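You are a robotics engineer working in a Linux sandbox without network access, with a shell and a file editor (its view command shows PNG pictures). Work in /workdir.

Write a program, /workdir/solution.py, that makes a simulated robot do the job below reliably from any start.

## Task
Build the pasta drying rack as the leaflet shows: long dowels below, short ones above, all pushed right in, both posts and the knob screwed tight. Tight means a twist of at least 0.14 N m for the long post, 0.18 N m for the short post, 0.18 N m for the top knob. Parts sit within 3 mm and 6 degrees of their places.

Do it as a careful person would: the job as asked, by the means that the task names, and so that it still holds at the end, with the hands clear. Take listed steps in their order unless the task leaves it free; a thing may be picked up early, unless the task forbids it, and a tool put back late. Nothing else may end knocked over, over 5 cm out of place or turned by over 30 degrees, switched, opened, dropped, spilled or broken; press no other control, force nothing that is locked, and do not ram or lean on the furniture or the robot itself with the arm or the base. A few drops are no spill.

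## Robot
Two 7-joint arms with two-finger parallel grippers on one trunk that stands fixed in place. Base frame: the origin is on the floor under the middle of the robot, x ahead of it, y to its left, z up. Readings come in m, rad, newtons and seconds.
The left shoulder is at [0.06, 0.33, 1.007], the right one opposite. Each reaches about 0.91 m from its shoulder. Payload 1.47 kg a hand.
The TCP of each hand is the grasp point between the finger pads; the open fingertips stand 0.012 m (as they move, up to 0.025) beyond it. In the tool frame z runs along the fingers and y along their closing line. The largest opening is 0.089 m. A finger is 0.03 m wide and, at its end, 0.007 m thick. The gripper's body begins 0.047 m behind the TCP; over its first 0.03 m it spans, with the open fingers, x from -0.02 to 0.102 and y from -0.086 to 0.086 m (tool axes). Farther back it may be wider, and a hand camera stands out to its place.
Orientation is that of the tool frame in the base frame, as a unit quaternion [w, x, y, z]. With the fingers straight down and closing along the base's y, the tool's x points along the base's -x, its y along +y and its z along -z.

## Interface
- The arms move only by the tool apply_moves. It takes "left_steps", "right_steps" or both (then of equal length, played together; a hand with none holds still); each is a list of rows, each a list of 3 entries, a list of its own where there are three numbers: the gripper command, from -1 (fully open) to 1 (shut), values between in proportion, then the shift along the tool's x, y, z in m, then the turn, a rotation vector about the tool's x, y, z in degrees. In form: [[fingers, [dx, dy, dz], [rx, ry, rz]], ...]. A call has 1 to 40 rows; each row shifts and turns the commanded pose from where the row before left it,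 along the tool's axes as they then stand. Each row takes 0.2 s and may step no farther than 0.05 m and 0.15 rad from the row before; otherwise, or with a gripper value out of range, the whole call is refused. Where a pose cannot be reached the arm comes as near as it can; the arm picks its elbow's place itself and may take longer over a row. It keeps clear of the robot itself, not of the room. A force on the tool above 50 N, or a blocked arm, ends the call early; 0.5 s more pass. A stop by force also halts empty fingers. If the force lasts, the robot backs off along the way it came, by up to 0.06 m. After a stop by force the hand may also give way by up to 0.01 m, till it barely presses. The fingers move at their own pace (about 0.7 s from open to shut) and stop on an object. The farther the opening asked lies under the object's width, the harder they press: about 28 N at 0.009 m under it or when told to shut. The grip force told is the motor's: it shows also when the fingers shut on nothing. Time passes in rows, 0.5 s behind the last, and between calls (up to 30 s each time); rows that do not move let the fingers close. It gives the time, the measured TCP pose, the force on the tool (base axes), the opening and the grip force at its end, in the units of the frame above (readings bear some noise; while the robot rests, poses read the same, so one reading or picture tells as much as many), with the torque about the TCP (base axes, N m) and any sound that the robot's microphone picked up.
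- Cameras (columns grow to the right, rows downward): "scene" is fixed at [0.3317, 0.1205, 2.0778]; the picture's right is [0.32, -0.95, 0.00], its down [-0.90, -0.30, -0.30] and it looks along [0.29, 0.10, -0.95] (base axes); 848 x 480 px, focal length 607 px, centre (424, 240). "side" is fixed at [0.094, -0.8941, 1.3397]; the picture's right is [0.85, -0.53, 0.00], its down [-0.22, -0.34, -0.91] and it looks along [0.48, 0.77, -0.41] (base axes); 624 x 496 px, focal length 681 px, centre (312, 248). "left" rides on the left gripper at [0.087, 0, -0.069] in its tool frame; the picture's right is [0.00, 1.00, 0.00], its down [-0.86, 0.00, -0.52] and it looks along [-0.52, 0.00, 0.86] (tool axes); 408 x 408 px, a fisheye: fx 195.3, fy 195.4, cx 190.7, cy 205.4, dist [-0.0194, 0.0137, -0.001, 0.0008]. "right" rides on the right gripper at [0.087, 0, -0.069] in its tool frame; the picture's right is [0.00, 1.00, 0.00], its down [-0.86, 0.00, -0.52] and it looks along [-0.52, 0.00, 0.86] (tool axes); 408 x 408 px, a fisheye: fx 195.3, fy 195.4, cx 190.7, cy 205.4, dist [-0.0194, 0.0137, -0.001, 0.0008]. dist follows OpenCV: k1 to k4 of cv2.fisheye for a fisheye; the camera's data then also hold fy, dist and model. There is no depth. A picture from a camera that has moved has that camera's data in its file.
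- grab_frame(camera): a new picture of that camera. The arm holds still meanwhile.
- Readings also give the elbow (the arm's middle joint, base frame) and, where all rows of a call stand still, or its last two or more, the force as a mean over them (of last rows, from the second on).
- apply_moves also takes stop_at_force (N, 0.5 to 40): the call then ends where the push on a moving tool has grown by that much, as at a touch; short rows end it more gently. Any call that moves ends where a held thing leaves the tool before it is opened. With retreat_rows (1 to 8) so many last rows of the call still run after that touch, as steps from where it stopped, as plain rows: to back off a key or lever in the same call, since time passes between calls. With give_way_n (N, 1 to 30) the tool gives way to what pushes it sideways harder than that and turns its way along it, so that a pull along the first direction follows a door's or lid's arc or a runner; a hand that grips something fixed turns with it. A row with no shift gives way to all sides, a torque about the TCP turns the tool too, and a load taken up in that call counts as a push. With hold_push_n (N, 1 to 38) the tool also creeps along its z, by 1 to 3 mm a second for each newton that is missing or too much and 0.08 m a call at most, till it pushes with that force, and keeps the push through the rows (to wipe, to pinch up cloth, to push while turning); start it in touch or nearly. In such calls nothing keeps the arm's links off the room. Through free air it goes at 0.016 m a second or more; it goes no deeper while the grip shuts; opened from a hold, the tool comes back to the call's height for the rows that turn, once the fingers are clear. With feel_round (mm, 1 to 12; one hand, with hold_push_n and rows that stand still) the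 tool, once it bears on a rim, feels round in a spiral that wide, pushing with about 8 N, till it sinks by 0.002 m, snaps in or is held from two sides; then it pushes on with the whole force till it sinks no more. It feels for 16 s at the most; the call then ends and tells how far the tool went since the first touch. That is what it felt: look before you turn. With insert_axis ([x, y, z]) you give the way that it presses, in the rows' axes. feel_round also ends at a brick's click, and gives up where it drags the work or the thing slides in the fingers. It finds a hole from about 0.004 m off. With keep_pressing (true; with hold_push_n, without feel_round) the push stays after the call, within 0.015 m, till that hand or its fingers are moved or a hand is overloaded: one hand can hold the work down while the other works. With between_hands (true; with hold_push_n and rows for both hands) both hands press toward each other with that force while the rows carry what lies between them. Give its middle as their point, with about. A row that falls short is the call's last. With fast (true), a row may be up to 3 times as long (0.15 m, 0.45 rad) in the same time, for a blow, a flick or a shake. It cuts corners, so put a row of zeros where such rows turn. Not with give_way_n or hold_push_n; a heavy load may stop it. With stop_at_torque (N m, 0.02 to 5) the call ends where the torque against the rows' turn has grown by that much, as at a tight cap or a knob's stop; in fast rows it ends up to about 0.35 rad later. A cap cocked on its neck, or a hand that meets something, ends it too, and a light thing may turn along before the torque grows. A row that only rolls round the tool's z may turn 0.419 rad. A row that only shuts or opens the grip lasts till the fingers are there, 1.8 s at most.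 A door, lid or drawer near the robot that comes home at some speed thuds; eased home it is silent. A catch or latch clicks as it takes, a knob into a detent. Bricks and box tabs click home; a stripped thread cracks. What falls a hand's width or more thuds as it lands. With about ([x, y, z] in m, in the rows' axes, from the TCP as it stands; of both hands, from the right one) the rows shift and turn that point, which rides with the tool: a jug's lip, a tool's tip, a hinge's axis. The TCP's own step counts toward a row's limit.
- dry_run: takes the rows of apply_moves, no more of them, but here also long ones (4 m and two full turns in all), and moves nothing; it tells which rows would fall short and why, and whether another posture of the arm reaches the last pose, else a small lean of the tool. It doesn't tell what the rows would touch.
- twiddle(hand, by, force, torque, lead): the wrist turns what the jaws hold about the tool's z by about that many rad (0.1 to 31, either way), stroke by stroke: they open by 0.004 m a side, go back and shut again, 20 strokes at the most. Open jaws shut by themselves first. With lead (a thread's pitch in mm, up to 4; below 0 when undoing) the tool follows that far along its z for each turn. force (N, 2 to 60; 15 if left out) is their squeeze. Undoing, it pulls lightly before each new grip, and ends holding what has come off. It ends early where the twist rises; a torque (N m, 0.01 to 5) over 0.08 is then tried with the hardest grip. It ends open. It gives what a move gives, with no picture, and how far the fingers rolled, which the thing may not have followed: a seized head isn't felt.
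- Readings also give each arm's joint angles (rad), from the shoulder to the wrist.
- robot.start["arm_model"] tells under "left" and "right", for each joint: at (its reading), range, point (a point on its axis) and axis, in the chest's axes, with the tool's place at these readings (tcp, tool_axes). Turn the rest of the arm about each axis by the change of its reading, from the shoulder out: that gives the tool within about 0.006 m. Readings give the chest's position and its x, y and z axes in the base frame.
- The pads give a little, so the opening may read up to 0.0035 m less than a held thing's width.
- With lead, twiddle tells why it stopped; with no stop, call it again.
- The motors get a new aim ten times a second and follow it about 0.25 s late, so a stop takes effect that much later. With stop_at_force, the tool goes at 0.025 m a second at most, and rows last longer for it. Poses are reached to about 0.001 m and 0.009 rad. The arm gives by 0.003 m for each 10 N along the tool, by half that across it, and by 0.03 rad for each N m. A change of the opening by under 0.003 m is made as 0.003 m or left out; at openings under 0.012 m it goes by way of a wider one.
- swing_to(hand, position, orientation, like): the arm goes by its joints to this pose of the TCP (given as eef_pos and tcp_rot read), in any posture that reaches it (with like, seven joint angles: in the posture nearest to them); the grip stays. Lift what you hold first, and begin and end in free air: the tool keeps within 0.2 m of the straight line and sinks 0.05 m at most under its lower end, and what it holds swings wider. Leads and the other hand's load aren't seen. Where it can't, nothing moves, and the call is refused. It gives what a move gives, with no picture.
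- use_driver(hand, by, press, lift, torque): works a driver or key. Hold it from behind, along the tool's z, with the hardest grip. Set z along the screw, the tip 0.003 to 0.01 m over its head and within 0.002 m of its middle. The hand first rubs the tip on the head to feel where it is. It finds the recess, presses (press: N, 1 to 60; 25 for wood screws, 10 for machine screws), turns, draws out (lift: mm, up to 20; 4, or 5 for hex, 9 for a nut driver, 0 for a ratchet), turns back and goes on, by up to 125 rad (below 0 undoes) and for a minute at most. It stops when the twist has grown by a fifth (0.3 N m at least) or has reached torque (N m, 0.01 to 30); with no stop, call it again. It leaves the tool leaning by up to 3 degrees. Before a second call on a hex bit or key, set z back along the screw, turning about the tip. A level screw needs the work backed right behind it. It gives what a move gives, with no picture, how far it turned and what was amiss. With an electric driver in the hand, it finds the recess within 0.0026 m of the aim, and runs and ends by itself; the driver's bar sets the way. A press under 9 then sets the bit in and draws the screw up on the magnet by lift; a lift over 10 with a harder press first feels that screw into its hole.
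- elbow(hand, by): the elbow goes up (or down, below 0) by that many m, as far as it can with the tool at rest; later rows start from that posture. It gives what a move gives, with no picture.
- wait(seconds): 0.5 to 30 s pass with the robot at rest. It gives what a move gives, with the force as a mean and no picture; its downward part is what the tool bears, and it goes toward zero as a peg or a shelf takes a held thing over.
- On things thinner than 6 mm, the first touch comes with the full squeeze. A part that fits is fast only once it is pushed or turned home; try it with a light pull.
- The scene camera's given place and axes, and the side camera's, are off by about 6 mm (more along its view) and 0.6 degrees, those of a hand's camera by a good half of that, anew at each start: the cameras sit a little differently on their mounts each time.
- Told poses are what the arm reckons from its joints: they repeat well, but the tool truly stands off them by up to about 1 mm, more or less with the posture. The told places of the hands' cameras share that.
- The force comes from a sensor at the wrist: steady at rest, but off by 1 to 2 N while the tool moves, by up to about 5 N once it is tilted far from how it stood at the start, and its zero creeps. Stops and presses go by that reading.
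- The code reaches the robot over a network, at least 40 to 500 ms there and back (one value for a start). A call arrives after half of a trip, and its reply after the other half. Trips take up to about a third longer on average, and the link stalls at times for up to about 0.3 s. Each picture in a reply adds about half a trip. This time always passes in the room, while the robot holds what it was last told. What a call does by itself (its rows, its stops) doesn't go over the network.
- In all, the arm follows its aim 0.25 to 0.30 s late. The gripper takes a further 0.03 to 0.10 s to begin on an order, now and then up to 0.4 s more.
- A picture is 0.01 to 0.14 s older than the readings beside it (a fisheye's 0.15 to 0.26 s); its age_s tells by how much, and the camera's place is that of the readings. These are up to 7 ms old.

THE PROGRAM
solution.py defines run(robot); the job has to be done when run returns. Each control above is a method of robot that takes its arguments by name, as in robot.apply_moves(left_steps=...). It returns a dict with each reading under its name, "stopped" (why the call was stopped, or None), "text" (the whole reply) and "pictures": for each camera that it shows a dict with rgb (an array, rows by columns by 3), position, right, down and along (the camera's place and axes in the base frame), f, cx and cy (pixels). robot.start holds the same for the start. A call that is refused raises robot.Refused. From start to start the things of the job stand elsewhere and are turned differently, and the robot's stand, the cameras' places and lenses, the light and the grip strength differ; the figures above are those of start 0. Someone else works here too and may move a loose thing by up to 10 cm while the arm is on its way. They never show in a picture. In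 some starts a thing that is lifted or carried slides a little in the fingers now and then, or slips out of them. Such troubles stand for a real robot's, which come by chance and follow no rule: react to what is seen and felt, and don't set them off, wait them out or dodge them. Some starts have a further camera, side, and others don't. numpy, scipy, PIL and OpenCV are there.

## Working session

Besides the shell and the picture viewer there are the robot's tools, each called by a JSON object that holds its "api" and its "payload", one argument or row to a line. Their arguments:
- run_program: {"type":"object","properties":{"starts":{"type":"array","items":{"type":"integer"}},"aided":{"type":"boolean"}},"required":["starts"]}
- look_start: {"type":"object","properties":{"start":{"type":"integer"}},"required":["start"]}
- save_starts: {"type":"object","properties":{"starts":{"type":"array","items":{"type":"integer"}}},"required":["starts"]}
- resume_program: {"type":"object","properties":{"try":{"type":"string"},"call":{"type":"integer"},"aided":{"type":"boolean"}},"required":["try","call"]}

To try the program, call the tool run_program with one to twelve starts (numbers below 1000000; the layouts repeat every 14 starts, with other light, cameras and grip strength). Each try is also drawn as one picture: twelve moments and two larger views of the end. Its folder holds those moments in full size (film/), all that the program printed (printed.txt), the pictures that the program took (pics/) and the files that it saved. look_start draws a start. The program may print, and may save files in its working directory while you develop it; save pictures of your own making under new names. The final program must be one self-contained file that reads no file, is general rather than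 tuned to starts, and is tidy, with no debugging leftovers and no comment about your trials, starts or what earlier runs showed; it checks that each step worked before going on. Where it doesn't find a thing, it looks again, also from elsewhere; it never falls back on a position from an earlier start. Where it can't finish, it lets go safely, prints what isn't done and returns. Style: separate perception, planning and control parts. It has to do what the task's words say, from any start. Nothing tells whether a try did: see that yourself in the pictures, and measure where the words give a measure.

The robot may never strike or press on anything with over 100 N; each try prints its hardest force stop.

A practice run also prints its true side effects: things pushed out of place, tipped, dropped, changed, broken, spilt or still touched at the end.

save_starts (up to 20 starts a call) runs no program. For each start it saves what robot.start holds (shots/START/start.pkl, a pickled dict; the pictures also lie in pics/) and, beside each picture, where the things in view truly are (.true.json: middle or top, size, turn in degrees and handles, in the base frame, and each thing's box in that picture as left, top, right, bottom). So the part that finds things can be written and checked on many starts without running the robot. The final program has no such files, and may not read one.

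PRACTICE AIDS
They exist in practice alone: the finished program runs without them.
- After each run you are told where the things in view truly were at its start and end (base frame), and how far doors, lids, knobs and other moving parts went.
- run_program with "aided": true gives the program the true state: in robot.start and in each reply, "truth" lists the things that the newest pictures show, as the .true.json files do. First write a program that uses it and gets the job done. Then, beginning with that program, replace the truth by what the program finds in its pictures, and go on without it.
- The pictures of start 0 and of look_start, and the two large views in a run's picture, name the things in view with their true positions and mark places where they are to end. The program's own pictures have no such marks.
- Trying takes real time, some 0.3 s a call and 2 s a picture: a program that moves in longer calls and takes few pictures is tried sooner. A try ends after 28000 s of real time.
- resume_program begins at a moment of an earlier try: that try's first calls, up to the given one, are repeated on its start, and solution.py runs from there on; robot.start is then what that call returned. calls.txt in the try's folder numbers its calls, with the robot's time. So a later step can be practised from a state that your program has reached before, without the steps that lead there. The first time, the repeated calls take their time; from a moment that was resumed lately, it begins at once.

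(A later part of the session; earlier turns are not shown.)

```bash
cd /workdir; cat dev/src/00_head.py dev/src/10_parts.py
```

```text
"""Builds the pasta drying rack.

The foot is drawn within reach of both arms. Each tier is then a post screwed onto the stack, a hub slid onto
the post and four dowels pushed into the hub while the other hand holds it. The knob closes the stack.
"""
import copy
from itertools import product

import cv2
import numpy as np
from scipy.linalg import block_diag
from scipy.spatial.transform import Rotation

UP = np.array([0.0, 0.0, 1.0])


class Trouble(Exception):
    """A step did not work."""


def unit(vectors):
    return vectors / (np.linalg.norm(vectors, axis=-1, keepdims=True) + 1e-12)


def turn(axis, degrees):
    return Rotation.from_euler(axis, degrees, degrees=True).as_matrix()


def rotation_vector(matrix):
    return Rotation.from_matrix(matrix).as_rotvec()


def rotation_matrix(vector):
    return cv2.Rodrigues(np.asarray(vector, float))[0]


def bearing(degrees):
    """The level unit vector that points at this angle from the base's x axis."""
    return np.array([np.cos(np.radians(degrees)), np.sin(np.radians(degrees)), 0.0])


def angle_of(vector):
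    return float(np.degrees(np.arctan2(vector[1], vector[0])))


def wrap(degrees, period=360.0):
    return (degrees + period / 2) % period - period / 2


def at_height(point, z):
    return np.array([point[0], point[1], z])


def swung(pose, centre, rotation):
    """A pose, turned about a point."""
    return centre + rotation @ (pose[0] - centre), rotation @ pose[1]


# ---------------------------------------------------------------- the parts (m)

class Kind:
    """A turned part. Its profile lists (height, radius) round the convex piece by which it is seen."""

    def __init__(self, name, wood, profile, top, grip, opening,
                 stub=None, shaded=-1.0, in_tray=0.005, rests=0.0, turns=0, torque=0.0):
        self.name, self.wood = name, wood
        self.profile = np.array(profile, float)
        self.radius = self.profile[:, 1].max()
        self.length = np.ptp(self.profile[:, 0])
        self.middle = (self.profile[0, 0] + self.profile[-1, 0]) / 2
        self.lies = self.profile[0, 0] < 0
        self.top = top              # its far end, with tenon and stud, from its origin
        self.grip = grip            # where the pads take it, from its origin
        self.opening = opening      # of the fingers that go round it
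        self.stub = stub            # the middle of its tenon or neck, if its two ends differ
        self.shaded = shaded        # below this height its outline is lost in its own shadow
        self.in_tray = in_tray      # its origin over the table, as it is laid out
        self.rests = rests          # how far it stands over its seat before it is screwed down
        self.turns = turns          # how many turns that takes
        self.torque = torque        # the twist that makes it tight (N m)


def rod(low, high, radius, bevel):
    return [(low, 0), (low, radius - bevel), (low + bevel, radius),
            (high - bevel, radius), (high, radius - bevel), (high, 0)]


FOOT = Kind('foot', 'dark', [(0, 0), (0, 0.081), (0.004, 0.0852), (0.0113, 0.0852), (0.013, 0.083), (0.022, 0.025),
                             (0.022, 0)], top=0.034, grip=0.028, opening=0.025, shaded=0.01, in_tray=0.0)
HUB = Kind('hub', 'dark', rod(0, 0.026, 0.029, 0.002), top=0.026, grip=0.013, opening=0.072)
LONG_POST = Kind('long post', 'light', rod(0, 0.105, 0.014, 0.0003), top=0.143, grip=0.0735, opening=0.06,
                 stub=0.118, rests=0.004, turns=3, torque=0.14)
SHORT_POST = Kind('short post', 'light', rod(0, 0.062, 0.014, 0.0003), top=0.1, grip=0.035, opening=0.06,
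                  stub=0.075, rests=0.004, turns=3, torque=0.18)
KNOB = Kind('top knob', 'light', [(0.016, 0), (0.016, 0.014), (0.019, 0.0167), (0.0305, 0.0167), (0.034, 0.012),
                                  (0.036, 0.004), (0.036, 0)], top=0.036, grip=0.024, opening=0.06,
            stub=0.005, shaded=0.02, rests=0.007, turns=6, torque=0.18)
LONG_DOWEL = Kind('long dowel', 'light', rod(-0.0775, 0.0775, 0.005, 0.001), top=0.0775, grip=0.0, opening=0.028,
                  in_tray=0.021)
SHORT_DOWEL = Kind('short dowel', 'light', rod(-0.0575, 0.0575, 0.005, 0.001), top=0.0575, grip=0.0, opening=0.028,
                   in_tray=0.021)
KIT = {FOOT: 1, HUB: 2, LONG_POST: 1, SHORT_POST: 1, KNOB: 1, LONG_DOWEL: 4, SHORT_DOWEL: 4}

TABLE_GUESS = 0.74      # the hand cameras measure the true height
TOUCH_HEIGHT = 0.0502   # of the TCP over the table, when the pitched fingers touch the foot beside its stud
HOLE_RADIUS = 0.0053
HOLE_DEPTH = 0.0185
FIT_LENGTH = 0.012      # the inner stretch of a hole, in which a dowel sits tight
STAGGER = 45.0          # degrees between the dowels of the two tiers
KNOB_DRAG = 4.5         # degrees by which the knob takes the hub along as it gets tight

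PAD = np.array([-0.006, 0.0, 0.0145])           # the middle of the shut pads, in the tool frame
PALM = np.array([-0.004, 0.0, -0.047])          # where the end of a dowel that lies along the fingers meets the body


def gripper_boxes(opening):
    """The gripper as boxes in the tool frame, each given by a grid of points: the body, then the fingers."""
    half = opening / 2
    boxes = [((-0.04, 0.034), (-0.055, 0.055), (-0.13, -0.05))]
    for side in (-1, 1):
        boxes += [((-0.015, 0.015), (side * half, side * (half + 0.009)), (-0.02, 0.026 - 1.6 * opening ** 2)),
                  ((-0.017, 0.017), (side * (half + 0.004), side * (half + 0.022)), (-0.047, -0.004)),
                  ((-0.017, 0.017), (side * (half + 0.004), side * (half + 0.045)), (-0.06, -0.03))]
    return [np.stack(np.meshgrid(*(np.linspace(*span, 4) for span in box)), -1).reshape(-1, 3) for box in boxes]


class Thing:
    """A part at a place, with the direction of its axis."""

    def __init__(self, kind, place, axis=UP):
        self.kind, self.place, self.axis = kind, np.array(place, float), np.array(axis, float)
        self.support = 0.0      # the share of its outline that the last pictures bore out

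    def copy(self):
        return Thing(self.kind, self.place, self.axis)

    def toward(self, direction):
        """The same thing, end for end if its axis points against a direction."""
        axis = self.axis if self.axis @ direction >= 0 else -self.axis
        return Thing(self.kind, self.centre - axis * self.kind.middle, axis)

    def into(self, place, axes):
        """The same thing, given in the frame of a pose."""
        return Thing(self.kind, (self.place - place) @ axes, self.axis @ axes)

    def out_of(self, place, axes):
        return Thing(self.kind, place + axes @ self.place, axes @ self.axis)

    @property
    def centre(self):
        return self.place + self.axis * self.kind.middle

    @property
    def lying(self):
        return abs(self.axis[2]) < 0.7

    @property
    def top(self):
        return self.centre[2] + self.kind.radius if self.lying else self.place[2] + self.kind.top

    def distance(self, points):
        """How far points lie from the cylinder that holds the whole part."""
        offset = points - self.place
        along = offset @ self.axis
        across = np.linalg.norm(offset - along[..., None] * self.axis, axis=-1)
        beyond = np.maximum(along - self.kind.top, min(self.kind.profile[0, 0], 0) - along)
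        return np.hypot(np.maximum(beyond, 0), np.maximum(across - self.kind.radius, 0))

    def outline(self, eye, spacing=0.005):
        """Points on the silhouette as seen from the eye, and the outward directions across it."""
        heights, radii = self.kind.profile.T
        rise, spread = np.diff(heights), np.diff(radii)
        length = np.hypot(rise, spread)
        face_up, face_out = -spread / length, rise / length
        height = (eye - self.place) @ self.axis
        toward = eye - self.place - height * self.axis + 1e-6
        distance = np.linalg.norm(toward)
        toward /= distance
        aside = np.cross(self.axis, toward)

        count = int(np.clip(2 * np.pi * self.kind.radius / spacing * 2, 16, 64))
        round_ = (np.arange(count) + 0.5) * 2 * np.pi / count
        facing = (face_up * (height - heights[:-1]) - face_out * radii[:-1])[:, None] \
            + (face_out * distance)[:, None] * np.cos(round_) > 0
        face, step = np.nonzero(facing[:-1] != facing[1:])
        h, r, angle = heights[face + 1], radii[face + 1], round_[step]
        up, out = face_up[face] + face_up[face + 1], face_out[face] + face_out[face + 1]
        on_ring = np.ones(len(h), bool)
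        for i in np.nonzero((rise > 0.01) & (np.abs(spread) < 1e-6) & (radii[:-1] < distance))[0]:
            along = np.linspace(heights[i], heights[i + 1], int(rise[i] / spacing / 1.5) + 3)[1:-1]
            for side in (-1, 1):
                ones = np.ones(len(along))
                h, r = np.r_[h, along], np.r_[r, ones * radii[i]]
                angle = np.r_[angle, ones * side * np.arccos(radii[i] / distance)]
                up, out, on_ring = np.r_[up, 0 * ones], np.r_[out, ones], np.r_[on_ring, ones < 0]

        radial = np.outer(np.cos(angle), toward) + np.outer(np.sin(angle), aside)
        points = self.place + np.outer(h, self.axis) + r[:, None] * radial
        tangents = np.where(on_ring[:, None], np.cross(self.axis, radial), self.axis)
        across = unit(np.cross(tangents, points - eye))
        outward = np.outer(up, self.axis) + out[:, None] * radial
        return points, across * np.sign(np.sum(across * outward, axis=1))[:, None]


class Tier:
    """A hub on the rack, the directions of its dowels, and the side (1 is left) from which they go in."""

    def __init__(self, dowel, side, height):
        self.dowel, self.side, self.height = dowel, side, height
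        self.spokes = []
        self.home = HUB.radius - HOLE_DEPTH + dowel.length / 2    # from the axis to the middle of a dowel

    def turn(self, degrees):
        self.spokes = [angle + degrees for angle in self.spokes]

    def handiest(self):
        """The direction of the dowel that its hand reaches best."""
        return min(self.spokes, key=lambda angle: abs(wrap(angle - 128 * self.side)))


class Rack:
    """What has been built so far. It stands loose, so its place is measured anew at every step."""

    def __init__(self, foot):
        self.place = foot.place.copy()
        self.stack = [(FOOT, 0.0)]      # each part's kind, and the height of its origin over the table
        self.tiers = []
        self.drawn = False      # whether it has been brought to the spot where it is built

    def at(self, z):
        return at_height(self.place, z)

    @property
    def parts(self):
        return [Thing(kind, self.place + UP * height) for kind, height in self.stack]

    @property
    def things(self):
        return self.parts + [self.spoke(tier, angle) for tier in self.tiers for angle in tier.spokes]

    @property
    def top(self):
        return max(part.top for part in self.parts)

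    @property
    def handle(self):
        """The uppermost part by which the rack can be held."""
        return [part for part in self.parts if part.kind is not KNOB][-1]

    def rest_for(self, kind):
        """The height at which a new part comes to rest, before it is screwed down."""
        last = self.parts[-1]
        return last.place[2] + last.kind.length + kind.rests

    def add(self, kind):
        self.stack.append((kind, self.rest_for(kind) - self.place[2]))

    def screwed_down(self):
        kind, height = self.stack.pop()
        self.stack.append((kind, height - kind.rests))

    def hub(self, tier):
        return Thing(HUB, self.at(tier.height - HUB.middle))

    def sticks_out(self, dowel):
        """How far a dowel of the uppermost tier is from home."""
        return np.linalg.norm((dowel.place - self.place)[:2]) - self.tiers[-1].home

    def spoke(self, tier, angle):
        return Thing(tier.dowel, self.at(tier.height) + bearing(angle) * tier.home, bearing(angle))
```

```bash
cd /workdir; cat dev/src/20_percep.py | head -300
```

```text
# ---------------------------------------------------------------- perception

TABLE_GREEN = 0.15      # by how much the logarithm of its green exceeds that of its red and blue


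def ramp(values, low, high):
    return np.clip((values - low) / (high - low), 0, 1).astype(np.float32)


class View:
    """A picture, its camera, and maps of where it shows light and dark wood."""

    def __init__(self, picture, mount, grippers=()):
        """The mount is the camera's shift and turn off its told pose, in its own axes."""
        self.mount = mount
        self.told_place = np.array(picture['position'], float)
        self.told_axes = Rotation.from_matrix(
            np.array([picture['right'], picture['down'], picture['along']], float).T).as_matrix()
        self.focal = np.array([picture['f'], picture.get('fy', picture['f'])], float)
        self.centre = np.array([picture['cx'], picture['cy']], float)
        self.fisheye = np.array(picture['dist'], float) if picture.get('model') == 'fisheye' else None
        self.rgb = cv2.GaussianBlur(np.asarray(picture['rgb'], np.float32), (0, 0), 0.6)
        self.classify()
        self.free = np.full(self.rgb.shape[:2], 2, np.float32)    # how far each pixel's line of sight is free
        if self.fisheye is not None:
            rows, columns = np.indices(self.free.shape)
            self.free[np.hypot(columns - self.centre[0], rows - self.centre[1]) > 1.02 * self.focal[0]] = 0
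        for place, axes, opening in grippers:
            for box in gripper_boxes(opening):
                self.hide(place + box @ axes.T)

    def classify(self):
        """The colours are first balanced on the green of the table."""
        red, green, blue = np.log(self.rgb + 6).transpose(2, 0, 1)
        warmth, greenness = red - blue, cv2.GaussianBlur(green - (red + blue) / 2, (0, 0), 0.7)
        glaring = ramp(self.rgb[..., 0], 235, 250) * ramp(warmth, 0.06, 0.14)
        table = (greenness > 0.06) & (greenness < 0.25) & (np.abs(warmth - 0.05) < 0.25) & (green > np.log(60))
        if table.mean() > 0.02:
            table &= np.abs(greenness - np.percentile(greenness[table], 60)) < 0.035
            warmth, greenness = warmth - np.median(warmth[table]), greenness - np.median(greenness[table]) + TABLE_GREEN
        self.green = (greenness > 0.09) & (np.abs(warmth) < 0.18) & (green > np.log(50))
        wood = ramp(warmth, 0.13, 0.31) * ramp(warmth / 2 - greenness, 0.0, 0.1)
        light = ramp(greenness - 0.06 * warmth, -0.045, -0.005)
        self.wood = {'light': np.maximum(wood * light, glaring * ramp(warmth, 0.04, 0.12)), 'dark': wood * (1 - light)}

    def hide(self, points, only_behind=True):
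        """Blanks what lies behind a convex body with these points, or all that lies in line with it."""
        points = points[unit(points - self.place) @ self.axes[:, 2] > 0.25]
        if len(points) > 3:
            hull = cv2.convexHull(np.round(self.project(points)).astype(np.int32))
            covered = cv2.dilate(cv2.fillConvexPoly(np.zeros_like(self.free), hull, 1), np.ones((5, 5))) > 0
            distance = np.linalg.norm(points.mean(axis=0) - self.place) if only_behind else 0
            self.free = np.where(covered, np.minimum(self.free, distance), self.free).astype(np.float32)

    def without(self, things):
        """The same view, with these things blanked."""
        view = copy.copy(self)
        for thing in things:
            view.hide(thing.outline(self.place)[0], only_behind=False)
        return view

    def clear(self, pixels, points):
        """Whether points that show at these pixels are in clear view."""
        return self.sample(self.free, pixels) > np.linalg.norm(points - self.place, axis=-1)

    def shows(self, thing):
        """The share of a thing's outline that is in clear view."""
        points = thing.outline(self.place)[0]
        return self.clear(self.project(points), points).mean()

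    @property
    def place(self):
        return self.told_place + self.told_axes @ self.mount[:3]

    @property
    def axes(self):
        return self.told_axes @ rotation_matrix(self.mount[3:])

    def bend(self, angle):
        return angle * (1 + sum(k * angle ** (2 * i + 2) for i, k in enumerate(self.fisheye)))

    def project(self, points):
        local = (points - self.place) @ self.axes
        flat, depth = local[..., :2], local[..., 2:]
        if self.fisheye is None:
            return self.centre + self.focal * flat / depth
        off = np.linalg.norm(flat, axis=-1, keepdims=True) + 1e-12
        return self.centre + self.focal * flat / off * self.bend(np.arctan2(off, depth))

    def rays(self, pixels):
        flat = (np.asarray(pixels, float) - self.centre) / self.focal
        off = np.linalg.norm(flat, axis=-1, keepdims=True) + 1e-12
        if self.fisheye is None:
            angle = np.arctan(off)
        else:
            angle = off
            for _ in range(5):
                angle = angle + off - self.bend(angle)
        return np.concatenate([flat / off * np.sin(angle), np.cos(angle)], -1) @ self.axes.T

    def on_level(self, pixels, z):
        rays = self.rays(pixels)
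        return self.place + rays * (z - self.place[2]) / np.minimum(rays[..., 2:], -0.05)

    @staticmethod
    def sample(image, pixels):
        grid = np.asarray(pixels, np.float32)
        flat = grid.reshape(-1, grid.shape[-2], 2)
        values = cv2.remap(image, flat, None, cv2.INTER_LINEAR, borderMode=cv2.BORDER_CONSTANT)
        return values.reshape(grid.shape[:-1] + image.shape[2:])

    def edges(self, thing, reach):
        """Follows a thing's outline. Gives its points that are in clear view, the outward directions,
        how far out (as an angle) the wood's edge lies from each, and whether there is one."""
        points, across = thing.outline(self.place, min(0.005, 0.014 * np.linalg.norm(thing.centre - self.place)))
        pixels = self.project(points)
        outward = self.project(points + 1e-4 * across) - pixels
        per_pixel = 1e-4 / np.linalg.norm(outward, axis=1) / np.linalg.norm(points - self.place, axis=1)
        steps = np.arange(-reach - 3, reach + 3.1, 0.5)
        lines = pixels[:, None] + steps[:, None] * unit(outward)[:, None]
        clear = self.clear(lines, points[:, None])
        colour, wood = self.sample(self.rgb, lines), self.sample(self.wood[thing.kind.wood], lines)
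        change = np.linalg.norm(colour[:, 8:-4] - colour[:, 4:-8], axis=2)
        leaves = np.maximum(wood[:, 1:-11], wood[:, 3:-9]) - np.minimum(wood[:, 9:-3], wood[:, 11:-1])
        score = np.sqrt(change) * leaves * clear[:, 3:-9] * clear[:, 9:-3]
        peak = (change[:, 1:-1] >= change[:, :-2]) & (change[:, 1:-1] > change[:, 2:])
        best = np.argmax(score[:, 1:-1] * peak, axis=1) + 1
        row = np.arange(len(points))
        before, here, after = (change[row, best + i] for i in (-1, 0, 1))
        offset = steps[6 + best] + 0.25 * np.clip((before - after) / np.minimum(before - 2 * here + after, -1e-3), -2, 2)
        found = peak[row, best - 1] & (leaves[row, best] > 0.3) & (score[row, best] > 1.2)
        seen = clear[:, len(steps) // 2 - 3:len(steps) // 2 + 4].all(axis=1)
        seen &= (points - thing.place) @ thing.axis > thing.kind.shaded
        return points[seen], across[seen], (offset * per_pixel)[seen], found[seen]

    def search(self, kind, level, allowed, lying):
        """Things of a kind with their centres on a level that suit the wood in the picture, the best first.
        allowed tells for an array of places which of them count."""
        wood, block = self.wood[kind.wood], 16 if self.fisheye is None else 24
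        soft = cv2.GaussianBlur(wood, (0, 0), 0.7)
        filled = cv2.dilate(wood, np.ones((1, 1) if kind.wood == 'light' else (15, 15), np.uint8))
        pixels = np.argwhere((filled > 0.6) | (self.free < 1))[:, ::-1]
        pixels = pixels[(pixels.sum(axis=1) % 2 == 0)]
        pixels = pixels[allowed(self.on_level(pixels, level))]
        cells = pixels[:, 0] // block * 1000 + pixels[:, 1] // block
        hits = []
        for cell in np.unique(cells):
            group = pixels[cells == cell]
            middle = group.mean(axis=0)
            centre = self.on_level(middle, level)
            for axis in [bearing(a) for a in range(0, 180, 4)] if lying else [UP]:
                points, across = Thing(kind, centre - axis * kind.middle, axis).outline(self.place, 0.008)
                inner, outer = (group[:, None] + self.project(points + across * gap) - middle for gap in (-0.004, 0.004))
                clear = self.clear(inner, points) & self.clear(outer, points)
                contrast = clear * (self.sample(soft, inner) - self.sample(soft, outer))
                scores = contrast.sum(axis=1) / np.maximum(clear.sum(axis=1), 0.6 * len(points))
                hits.append((scores.max(), group[np.argmax(scores)], axis))
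        things = []
        for score, pixel, axis in sorted(hits, key=lambda hit: -hit[0]):
            thing = Thing(kind, self.on_level(pixel, level) - axis * kind.middle, axis)
            if score > 0.3 and len(things) < 16 and all(separation(thing, other) > kind.radius + 0.005 for other in things):
                things.append(thing)
        return things

    def stretch(self, dowel):
        """Follows the wood along a lying dowel's axis. Gives its middle, its length, and whether both ends show."""
        along = np.arange(-0.15, 0.15, 0.001)
        middles = dowel.centre + along[:, None] * dowel.axis
        aside = unit(np.cross(dowel.axis, middles - self.place))
        wood = [self.sample(self.wood['light'], self.project(middles + gap * aside))
                for gap in (-0.011, -0.002, 0.0, 0.002, 0.011)]
        ridge = np.max(wood[1:4], axis=0) - np.minimum(wood[0], wood[4])
        clear = self.clear(self.project(middles), middles)
        gain = (ridge - 0.4 * np.percentile(ridge[np.abs(along) < 0.05], 70)) * clear
        total = np.cumsum(np.where(gain < 0, 2 * gain, gain) - 0.01)
        last = np.argmax(total - np.minimum.accumulate(total))
        first = np.argmin(total[:last + 1])
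        whole = clear[max(first - 6, 0)] and clear[min(last + 6, len(along) - 1)]
        return (middles[first] + middles[last]) / 2, along[last] - along[first], whole

    def contrast(self, thing, shifts):
        """For each shift of a thing: how much more wood lies just inside its outline than just outside,
        summed over the points in clear view, and the number of these points."""
        points, across = thing.outline(self.place, 0.008)
        inner, outer = (self.project(points + across * gap + shifts[:, None]) for gap in (-0.002, 0.002))
        clear = self.clear(inner, points) & self.clear(outer, points)
        wood = self.wood[thing.kind.wood]
        return np.array([(clear * (self.sample(wood, inner) - self.sample(wood, outer))).sum(axis=1), clear.sum(axis=1)])

    def stud(self, guess):
        """The bright end of a stud within a few millimetres of the guess, or None."""
        steps = np.linspace(-0.004, 0.004, 21)
        places = guess + np.stack(np.meshgrid(steps, steps, [-0.0015]), -1).reshape(-1, 1, 3)
        rim = np.array([bearing(angle_of(self.place - guess) + angle) for angle in range(60, 301, 20)])
        inner, outer = (self.sample(self.rgb[..., 2], self.project(places + rim * r)) for r in (0.0028, 0.0056))
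        contrast = np.sqrt(np.maximum(inner - outer, 0) / (inner + 6)).mean(axis=1) ** 2
        return places[contrast > 0.85 * contrast.max(), 0].mean(axis=0) if contrast.max() > 0.35 else None

    def hole(self, hub):
        """The direction of the hub's hole that faces the camera, or None if there is no dark spot."""
        angles = angle_of(self.place - hub.place) + np.arange(-52, 52.1, 0.5)
        ring = np.exp(2j * np.pi * np.arange(16) / 16)
        spots = np.r_[ring * 0.002, ring * (HOLE_RADIUS - 0.001), ring * (HOLE_RADIUS + 0.0015)]
        round_ = np.radians(angles)[:, None] + np.arcsin(spots.real / HUB.radius)
        brightness = np.log(self.rgb.mean(axis=2) + 6)
        darkness = []
        for rise in np.linspace(-0.003, 0.003, 7):
            wall = [np.cos(round_) * HUB.radius, np.sin(round_) * HUB.radius, spots.imag + rise + 0 * round_]
            pixels = self.project(hub.centre + np.stack(wall, -1))
            values = self.sample(brightness, pixels)
            around = np.minimum(values[:, 32:], np.median(values[:, 32:], axis=1, keepdims=True))
            in_view = self.clear(pixels, hub.centre)[:, :16].mean(axis=1) > 0.6
            darkness.append((around.mean(axis=1) - values[:, :32].mean(axis=1)) * in_view)
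        darkness = np.max(darkness, axis=0)
        return float(angles[darkness > 0.9 * darkness.max()].mean()) if darkness.max() > 0.2 else None

    def spokes(self, centre, length, angles):
        """By how many degrees the dowels round a centre are turned against the angles, or None if they don't show."""
        turns = np.arange(-35, 35.1, 0.5)
        out = np.array([[bearing(angle + each) for angle in angles] for each in turns])[:, :, None]
        middles = centre + out * np.linspace(0.04, length, 24)[:, None]
        aside = unit(np.cross(out, middles - self.place))
        contrast = sum(weight * self.sample(self.wood['light'], self.project(middles + gap * aside))
                       for gap, weight in ((-0.003, 0.5), (0.003, 0.5), (-0.0075, -0.5), (0.0075, -0.5)))
        clear = self.clear(self.project(middles), middles)
        score = (contrast * clear).sum(axis=(1, 2)) / np.maximum(clear.sum(axis=(1, 2)), 10 * len(angles))
        best = (score > 0.8 * score.max()) & (np.abs(turns - turns[np.argmax(score)]) < 5)
        return float(turns[best].mean()) if score.max() > 0.35 else None


def separation(thing, other):
    """How far a thing's centre lies from the nearest point on the other's axis."""
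    offset = thing.centre - other.centre
    along = np.clip(offset @ other.axis, -other.kind.length / 2, other.kind.length / 2)
    return np.linalg.norm(offset - along * other.axis)


def doubt(shifts, turns=(0, 0, 0), heading=0.0):
    """How far a thing may be off: along the heading, across it and upward (m), and about these (rad)."""
    frame = turn('z', heading)
    return block_diag(frame * shifts, frame * turns)


def on_its_level(thing):
    return doubt((0.02, 0.02, 0.0005), (0, 0, 0.1 * thing.lying))


def fit(things, views, doubts, reach=6, mount=None, rise=0.0):
    """Moves the things till their outlines lie on the edges in the views.

    Each outline may also swell by a fraction of a pixel. If the mount of the views is given, it is corrected
    too. All things may be off in height together by about rise; how far they have risen is returned.
    """
    shared = 7 * len(things)
    spread = block_diag(*[block_diag(each, 0.4) for each in doubts],
                        np.diag([0.004] * 3 + [0.006] * 3) * (mount is not None), rise)
    moved = np.zeros(shared + 7)
    for reach in (reach, reach, max(reach // 2, 3), 3, 2, 2):
        rows, gaps, owners, seen = [], [], [], np.zeros(len(things))
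        for view in views:
            eye, axes, focal = view.place, view.axes, view.focal[0]
            for i, thing in enumerate(things):
                points, across, offsets, found = view.edges(thing, reach)
                seen[i] += len(points)
                points, across = points[found], across[found]
                distance = np.linalg.norm(points - eye, axis=1, keepdims=True)
                row = np.zeros((len(points), shared + 7))
                row[:, 7 * i:7 * i + 3] = across / distance
                row[:, 7 * i + 3:7 * i + 6] = np.cross(points - thing.centre, across) / distance
                row[:, 7 * i + 6] = 1 / focal
                row[:, shared:shared + 3] = -across @ axes / distance
                row[:, shared + 3:shared + 6] = np.cross(across, (points - eye) / distance) @ axes
                row[:, -1:] = across[:, 2:] / distance
                rows.append(row * focal)
                gaps.append(offsets[found] * focal - (spread @ moved)[7 * i + 6])
                owners.append(np.full(len(points), i))
        rows, gaps, owners = np.concatenate(rows) @ spread, np.concatenate(gaps), np.concatenate(owners)
        step = np.zeros_like(moved)
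        for width in (reach / 2, reach / 3, 0.8, 0.6):
            weights = 1 / (1 + ((gaps - rows @ step) / width) ** 2) ** 2
            step = np.linalg.solve(rows.T @ (rows * weights[:, None]) + np.eye(len(step)),
                                   rows.T @ (weights * gaps) - moved)
        close = np.abs(gaps - rows @ step) < 1.0
        moved += step
        step = spread @ step
        for i, thing in enumerate(things):
            centre = thing.centre + step[7 * i:7 * i + 3] + UP * step[-1]
            thing.axis = rotation_matrix(step[7 * i + 3:7 * i + 6]) @ thing.axis
            thing.place = centre - thing.axis * thing.kind.middle
            thing.support = close[owners == i].sum() / max(seen[i], 10 * len(views))
        if mount is not None:
            mount += step[shared:-1]
    return (spread @ moved)[-1]


class Eyes:
    """Finds and measures parts in pictures. It moves nothing."""

    def __init__(self, body):
        self.body = body
```

```bash
cd /workdir; cat dev/src/20_percep.py | sed -n '301,560p'
```

```text
        self.mounts = {camera: np.zeros(6) for camera in ('scene', 'left', 'right')}
        self.table = TABLE_GUESS
        self.table_edge = None
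        self.sweeps = {}

    def look(self, camera):
        picture = self.body.picture(camera)
        hands = self.body.hands.values() if camera in self.body.hands else []
        return View(picture, self.mounts[camera], [(*hand.pose, hand.width) for hand in hands])

    def find_table(self, view):
        green = cv2.morphologyEx(view.green.astype(np.uint8), cv2.MORPH_OPEN, np.ones((3, 3), np.uint8))
        count, labels, sizes, _ = cv2.connectedComponentsWithStats(green)
        if count < 2:
            raise Trouble('the table is not in view')
        pixels = np.argwhere(labels == 1 + np.argmax(sizes[1:, cv2.CC_STAT_AREA]))[:, ::-1]
        corners = view.on_level(pixels, self.table)[:, :2].astype(np.float32)
        self.table_edge = cv2.approxPolyDP(cv2.convexHull(corners, clockwise=False), 0.004, True)[:, 0]

    def within_reach(self, places):
        """Which of the places lie on the table and near enough to a shoulder."""
        flat = places[..., :2]
        good = np.any([np.linalg.norm(flat - hand.chain.shoulder[:2], axis=-1) < 0.9
                       for hand in self.body.hands.values()], axis=0)
        for corner, following in zip(self.table_edge, np.roll(self.table_edge, -1, axis=0)):
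            along = unit(following - corner)
            good &= (flat - corner) @ [-along[1], along[0]] > 0.025
        return good

    def near(self, centre, radius):
        """A test for places that are within reach and near a centre."""
        return lambda places: (np.linalg.norm((places - centre)[..., :2], axis=-1) < radius) & self.within_reach(places)

    @staticmethod
    def confirmed(view, guesses, least=0.5):
        """Fits guesses to the picture. Gives those that it bears out, each once; a dowel must have its length."""
        things = []
        for thing in guesses:
            fit([thing], [view], [on_its_level(thing)])
            if thing.kind.lies:
                middle, length, whole = view.stretch(thing)
                if length > thing.kind.length + 0.015 or (whole and length < thing.kind.length - 0.015):
                    continue
                if whole:
                    thing.place = middle
                    fit([thing], [view], [on_its_level(thing)])
            if thing.support > least and all(separation(thing, other) > thing.kind.radius for other in things):
                things.append(thing)
        return things

    def as_laid_out(self, view, kind):
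        """What seem to be parts of a kind, as they are laid out in their trays, the likeliest first."""
        level = self.table + kind.in_tray + kind.middle
        return self.confirmed(view, view.search(kind, level, self.within_reach, kind.lies))

    def locate(self, view, guess, radius, least=0.5):
        """The part of the guessed kind that is nearest to the guess, or None."""
        found = view.search(guess.kind, guess.centre[2], self.near(guess.centre, radius), guess.lying)[:5]
        found = self.confirmed(view, found, least)
        best = max([thing.support for thing in found], default=0)
        return min((thing for thing in found if thing.support > best - 0.2),
                   key=lambda thing: np.linalg.norm(thing.centre - guess.centre), default=None)

    def track(self, view, guess, radius=0.13):
        """Like locate, for a part that most likely is still where it was."""
        found = self.confirmed(view, [guess.copy()], 0.7)
        found = found[0] if found else self.locate(view, guess, radius)
        return found and found.toward(guess.axis)

    def strays(self, view, kind, allowed):
        """What seem to be parts of a kind that lie or stand anyhow, the likeliest first."""
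        things = []
        for lying in (True,) if kind.lies else (True, False):
            level = self.table + 0.005 + (kind.radius if lying else kind.middle)
            things += self.confirmed(view, view.search(kind, level, allowed, lying)[:8], 0.4)
        return sorted(things, key=lambda thing: -thing.support)

    def pin_down(self, views, guess):
        """Measures a stray part from several views; it may rest aslant on something. None if it is not there."""
        kind, things = guess.kind, []
        for view in views:
            for found in self.strays(view, kind, self.near(guess.centre, 0.06))[:2]:
                sight = (found.centre - view.place) / (found.centre - view.place)[2]
                if found.lying:
                    axes = [sense * found.axis + slope * UP
                            for sense in ((1, -1) if kind.stub else (1,)) for slope in (-0.15, 0.0, 0.15)]
                else:
                    axes = [UP] + [UP + 0.3 * bearing(angle) for angle in range(0, 360, 60) if kind is HUB]
                for rise, axis in product((-0.003, 0.006, 0.015), unit(np.array(axes))):
                    things.append(Thing(kind, found.centre + rise * sight - axis * kind.middle, axis))
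                    fit(things[-1:], views, [doubt((0.004, 0.004, 0.005), (0.05, 0.05, 0.05))])
            if any(thing.support > 0.8 for thing in things):
                break

        def merit(thing):
            stub = [thing.place + thing.axis * (kind.stub or kind.middle)]
            wood = [view.sample(view.wood[kind.wood], view.project(stub)) for view in views]
            return thing.support + 0.3 * np.mean(wood) * bool(kind.stub)

        return max((thing for thing in things if thing.support > 0.55), key=merit, default=None)

    def bare_patches(self, view, near):
        """Even patches of the table or of a tray that are long enough for a dowel, the best first.
        Each is given by its middle and the direction of its length."""
        def grid(x, y, z):
            return np.stack(np.meshgrid(x, y, z), -1).reshape(-1, 3)

        places = grid(WORK_X + np.arange(0.02, 0.21, 0.02), near[1] + np.arange(-0.4, 0.4, 0.02), self.table)
        patch, found = grid(np.linspace(-0.08, 0.08, 33), np.linspace(-0.03, 0.03, 13), 0), []
        for heading in range(-180, 180, 45):
            points = places[:, None] + patch @ turn('z', heading).T
            colours = np.log(view.sample(view.rgb, view.project(points)) + 20)
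            uneven = np.linalg.norm(colours - np.median(colours, axis=1, keepdims=True), axis=2)
            costs = np.percentile(uneven, 97, axis=1) + 0.5 * np.linalg.norm(places - near, axis=1)
            on_table = self.within_reach(points).all(axis=1)
            found += [(cost, place, heading) for cost, place in zip(costs[on_table], places[on_table])]
        return [each[1:] for each in sorted(found, key=lambda each: each[0])[:400]]

    def uprights(self, views, table, allowed):
        """The posts and the knob, where they stand in their trays. From above they look alike, so all views count.
        A short post's outline nearly suits a long one too, so the longer part is favoured."""
        found, parts = [], []
        for kind in (LONG_POST, SHORT_POST, KNOB):
            for view in views:
                for thing in view.search(kind, table + kind.in_tray + kind.middle, allowed, False)[:1]:
                    fit([thing], views, [on_its_level(thing)])
                    found.append(thing)
        for thing in sorted(found, key=lambda each: -each.support - each.kind.length):
            if thing.support > 0.65 and all(thing.kind is not part.kind and separation(thing, part) > 0.02
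                                            for part in parts):
                parts.append(thing)
        return parts

    def calibrate(self, camera, views, foot, hub):
        """Measures how a hand camera sits and how high the table is, from several views of the parts round a hub.
        Gives these parts and the height."""
        def adjust(parts, reach):
            if not parts:
                raise Trouble(f'the {camera} camera sees no parts')
            return fit(parts, views, [doubt((0.02, 0.02, 0.0002))] * len(parts), reach, self.mounts[camera], 0.03)

        def closest(guess):
            return max(views, key=lambda view: view.shows(guess) - 4 * np.linalg.norm(view.place - guess.centre))

        parts = [self.locate(closest(guess), guess, 0.12) for guess in (foot, hub)]
        parts = [part for part in parts if part is not None]
        table = self.table + adjust(parts, 9)
        parts = [part for part in parts if part.support > 0.55] + self.uprights(views, table, self.near(hub.place, 0.3))
        table += adjust(parts, 4)
        self.sweeps[camera] = (views, parts)
        return parts, table

    def set_table(self, height):
        """Takes a height of the table that was felt, and measures the hand cameras' mounts again with it."""
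        self.table = height
        for camera, (views, parts) in self.sweeps.items():
            for part in parts:
                part.place[2] = height + part.kind.in_tray
            fit(parts, views, [doubt((0.02, 0.02, 0.0003))] * len(parts), 4, self.mounts[camera])
        self.sweeps = {}

    def work_spot(self, view, foot):
        """The place for the rack: near the robot, midway between the things to both sides of the foot."""
        x = np.linspace(WORK_X - 0.04, WORK_X + 0.08, 13)
        y = foot.place[1] + np.arange(-0.25, 0.25, 0.005)
        places = np.stack([*np.meshgrid(x, y), np.full((len(y), len(x)), self.table)], -1)
        free = (view.sample(view.green.astype(np.float32), view.project(places)) > 0.5) | (foot.distance(places) < 0.012)
        room = [np.abs(y[free.mean(axis=1) < 0.6] - each).min(initial=0.13) for each in y]
        return np.array([WORK_X, y[np.argmax(np.minimum(room, 0.13) - 0.2 * np.abs(y - foot.place[1]))], self.table])

    def rack_place(self, view, rack, by_stud=False):
        """Measures where the rack stands: by its uppermost part, or by its foot where that doesn't show."""
        view = view.without(hand.load for hand in self.body.hands.values() if hand.held)
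        rack = copy.copy(rack)

        def measure(index, spread):
            things = rack.things
            part = things.pop(index)
            in_line = [thing for thing in things
                       if thing.kind.wood == part.kind.wood or thing.centre[2] > part.centre[2] - 0.001]
            fit([part], [view.without(in_line)], [doubt((spread, spread, 0.0003))])
            if part.support > 0.6:
                rack.place = at_height(part.place, rack.place[2])
            return part.support > 0.6

        uppermost = len(rack.stack) - 1
        if not measure(uppermost, 0.003):
            if not measure(0, 0.01):
                foot = self.locate(view, rack.parts[0], 0.13, least=0.35)
                rack.place = rack.place if foot is None else foot.place
                if not measure(0, 0.003):
                    raise Trouble('the rack is not where it was')
            measure(uppermost, 0.001)
        stud = view.stud(rack.at(rack.top)) if by_stud else None
        return rack.place if stud is None else at_height(stud, rack.place[2])

    @staticmethod
    def on_top(view, rack, kind):
        """Whether a view from the side shows a new part of a kind on the rack."""
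        part = Thing(kind, rack.at(rack.rest_for(kind)))
        fit([part], [view], [doubt((0.002, 0.002, 0.004))])
        return part.support > 0.5

    @staticmethod
    def newest_dowel(views, rack):
        """Measures how the newest dowel sits. The first view is from above; any other also shows how it hangs."""
        tier = rack.tiers[-1]
        level, views = rack.spoke(tier, tier.spokes[-1]), [view.without([rack.hub(tier)]) for view in views]
        middle, length, _ = views[0].stretch(level)
        place = middle + level.axis * (length / 2 - tier.dowel.top - 0.002)
        free = 3 if len(views) > 1 else 1
        guesses = [Thing(tier.dowel, place - UP * sag * tier.dowel.top, unit(level.axis - UP * sag))
                   for sag in (np.arange(-0.03, 0.15, 0.03) if len(views) > 1 else [0])]
        for guess in guesses:
            fit([guess], views, [doubt((0.004, 0.003, 0.001 * free), (0, 0.01 * free, 0.03), tier.spokes[-1])], reach=4)
        return max(guesses, key=lambda guess: guess.support)

    @staticmethod
    def measure_load(views, hand):
        """Measures how the part in the hand sits, from above and from the side. Between the pads it can slide,
        and tilt about their closing line; either is believed only if it explains the pictures clearly better."""
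        closing, known = hand.pose[1][:, 1], hand.load
        heading, pad = angle_of(np.cross(UP, closing)), hand.place + hand.pose[1] @ PAD
        along, across = np.meshgrid(np.arange(-0.036, 0.037, 0.003), np.arange(-0.012, 0.013, 0.003))

        def slid(tilt):
            swivel = rotation_matrix(closing * np.radians(tilt))
            guess = Thing(known.kind, pad + swivel @ (known.place - pad), swivel @ known.axis)
            shifts = along.reshape(-1, 1) * guess.axis + across.reshape(-1, 1) * np.cross(closing, guess.axis)
            contrast, count = sum(view.contrast(guess, shifts) for view in views)
            scores = contrast / np.maximum(count, 0.7 * count.max() + 1)
            guess.place += shifts[np.argmax(scores)]
            return scores.max(), guess

        straight = slid(0)[1]
        tilted = [guess for _, guess in sorted(map(slid, range(-24, 25, 3)), key=lambda each: -each[0])[:3]]
        for guess in tilted:
            fit([guess], views[1:], [doubt((0.004, 0.001, 0.004), (0, 0.05, 0), heading)])
        for guess in [straight] + tilted:
            fit([guess], views, [doubt((0.004, 0.0005, 0.004), (0, 0.003, 0.005 * known.lying), heading)])
        fit([known], views, [doubt((0.002, 0.0005, 0.0007), (0, 0.003, 0.005 * known.lying), heading)])
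        if straight.support > known.support + 0.15 * (np.linalg.norm(straight.place - known.place) < 0.003):
            known = straight
        tilted = max(tilted, key=lambda each: each.support)
        return tilted if tilted.support > max(known.support, straight.support) + 0.12 else known
```

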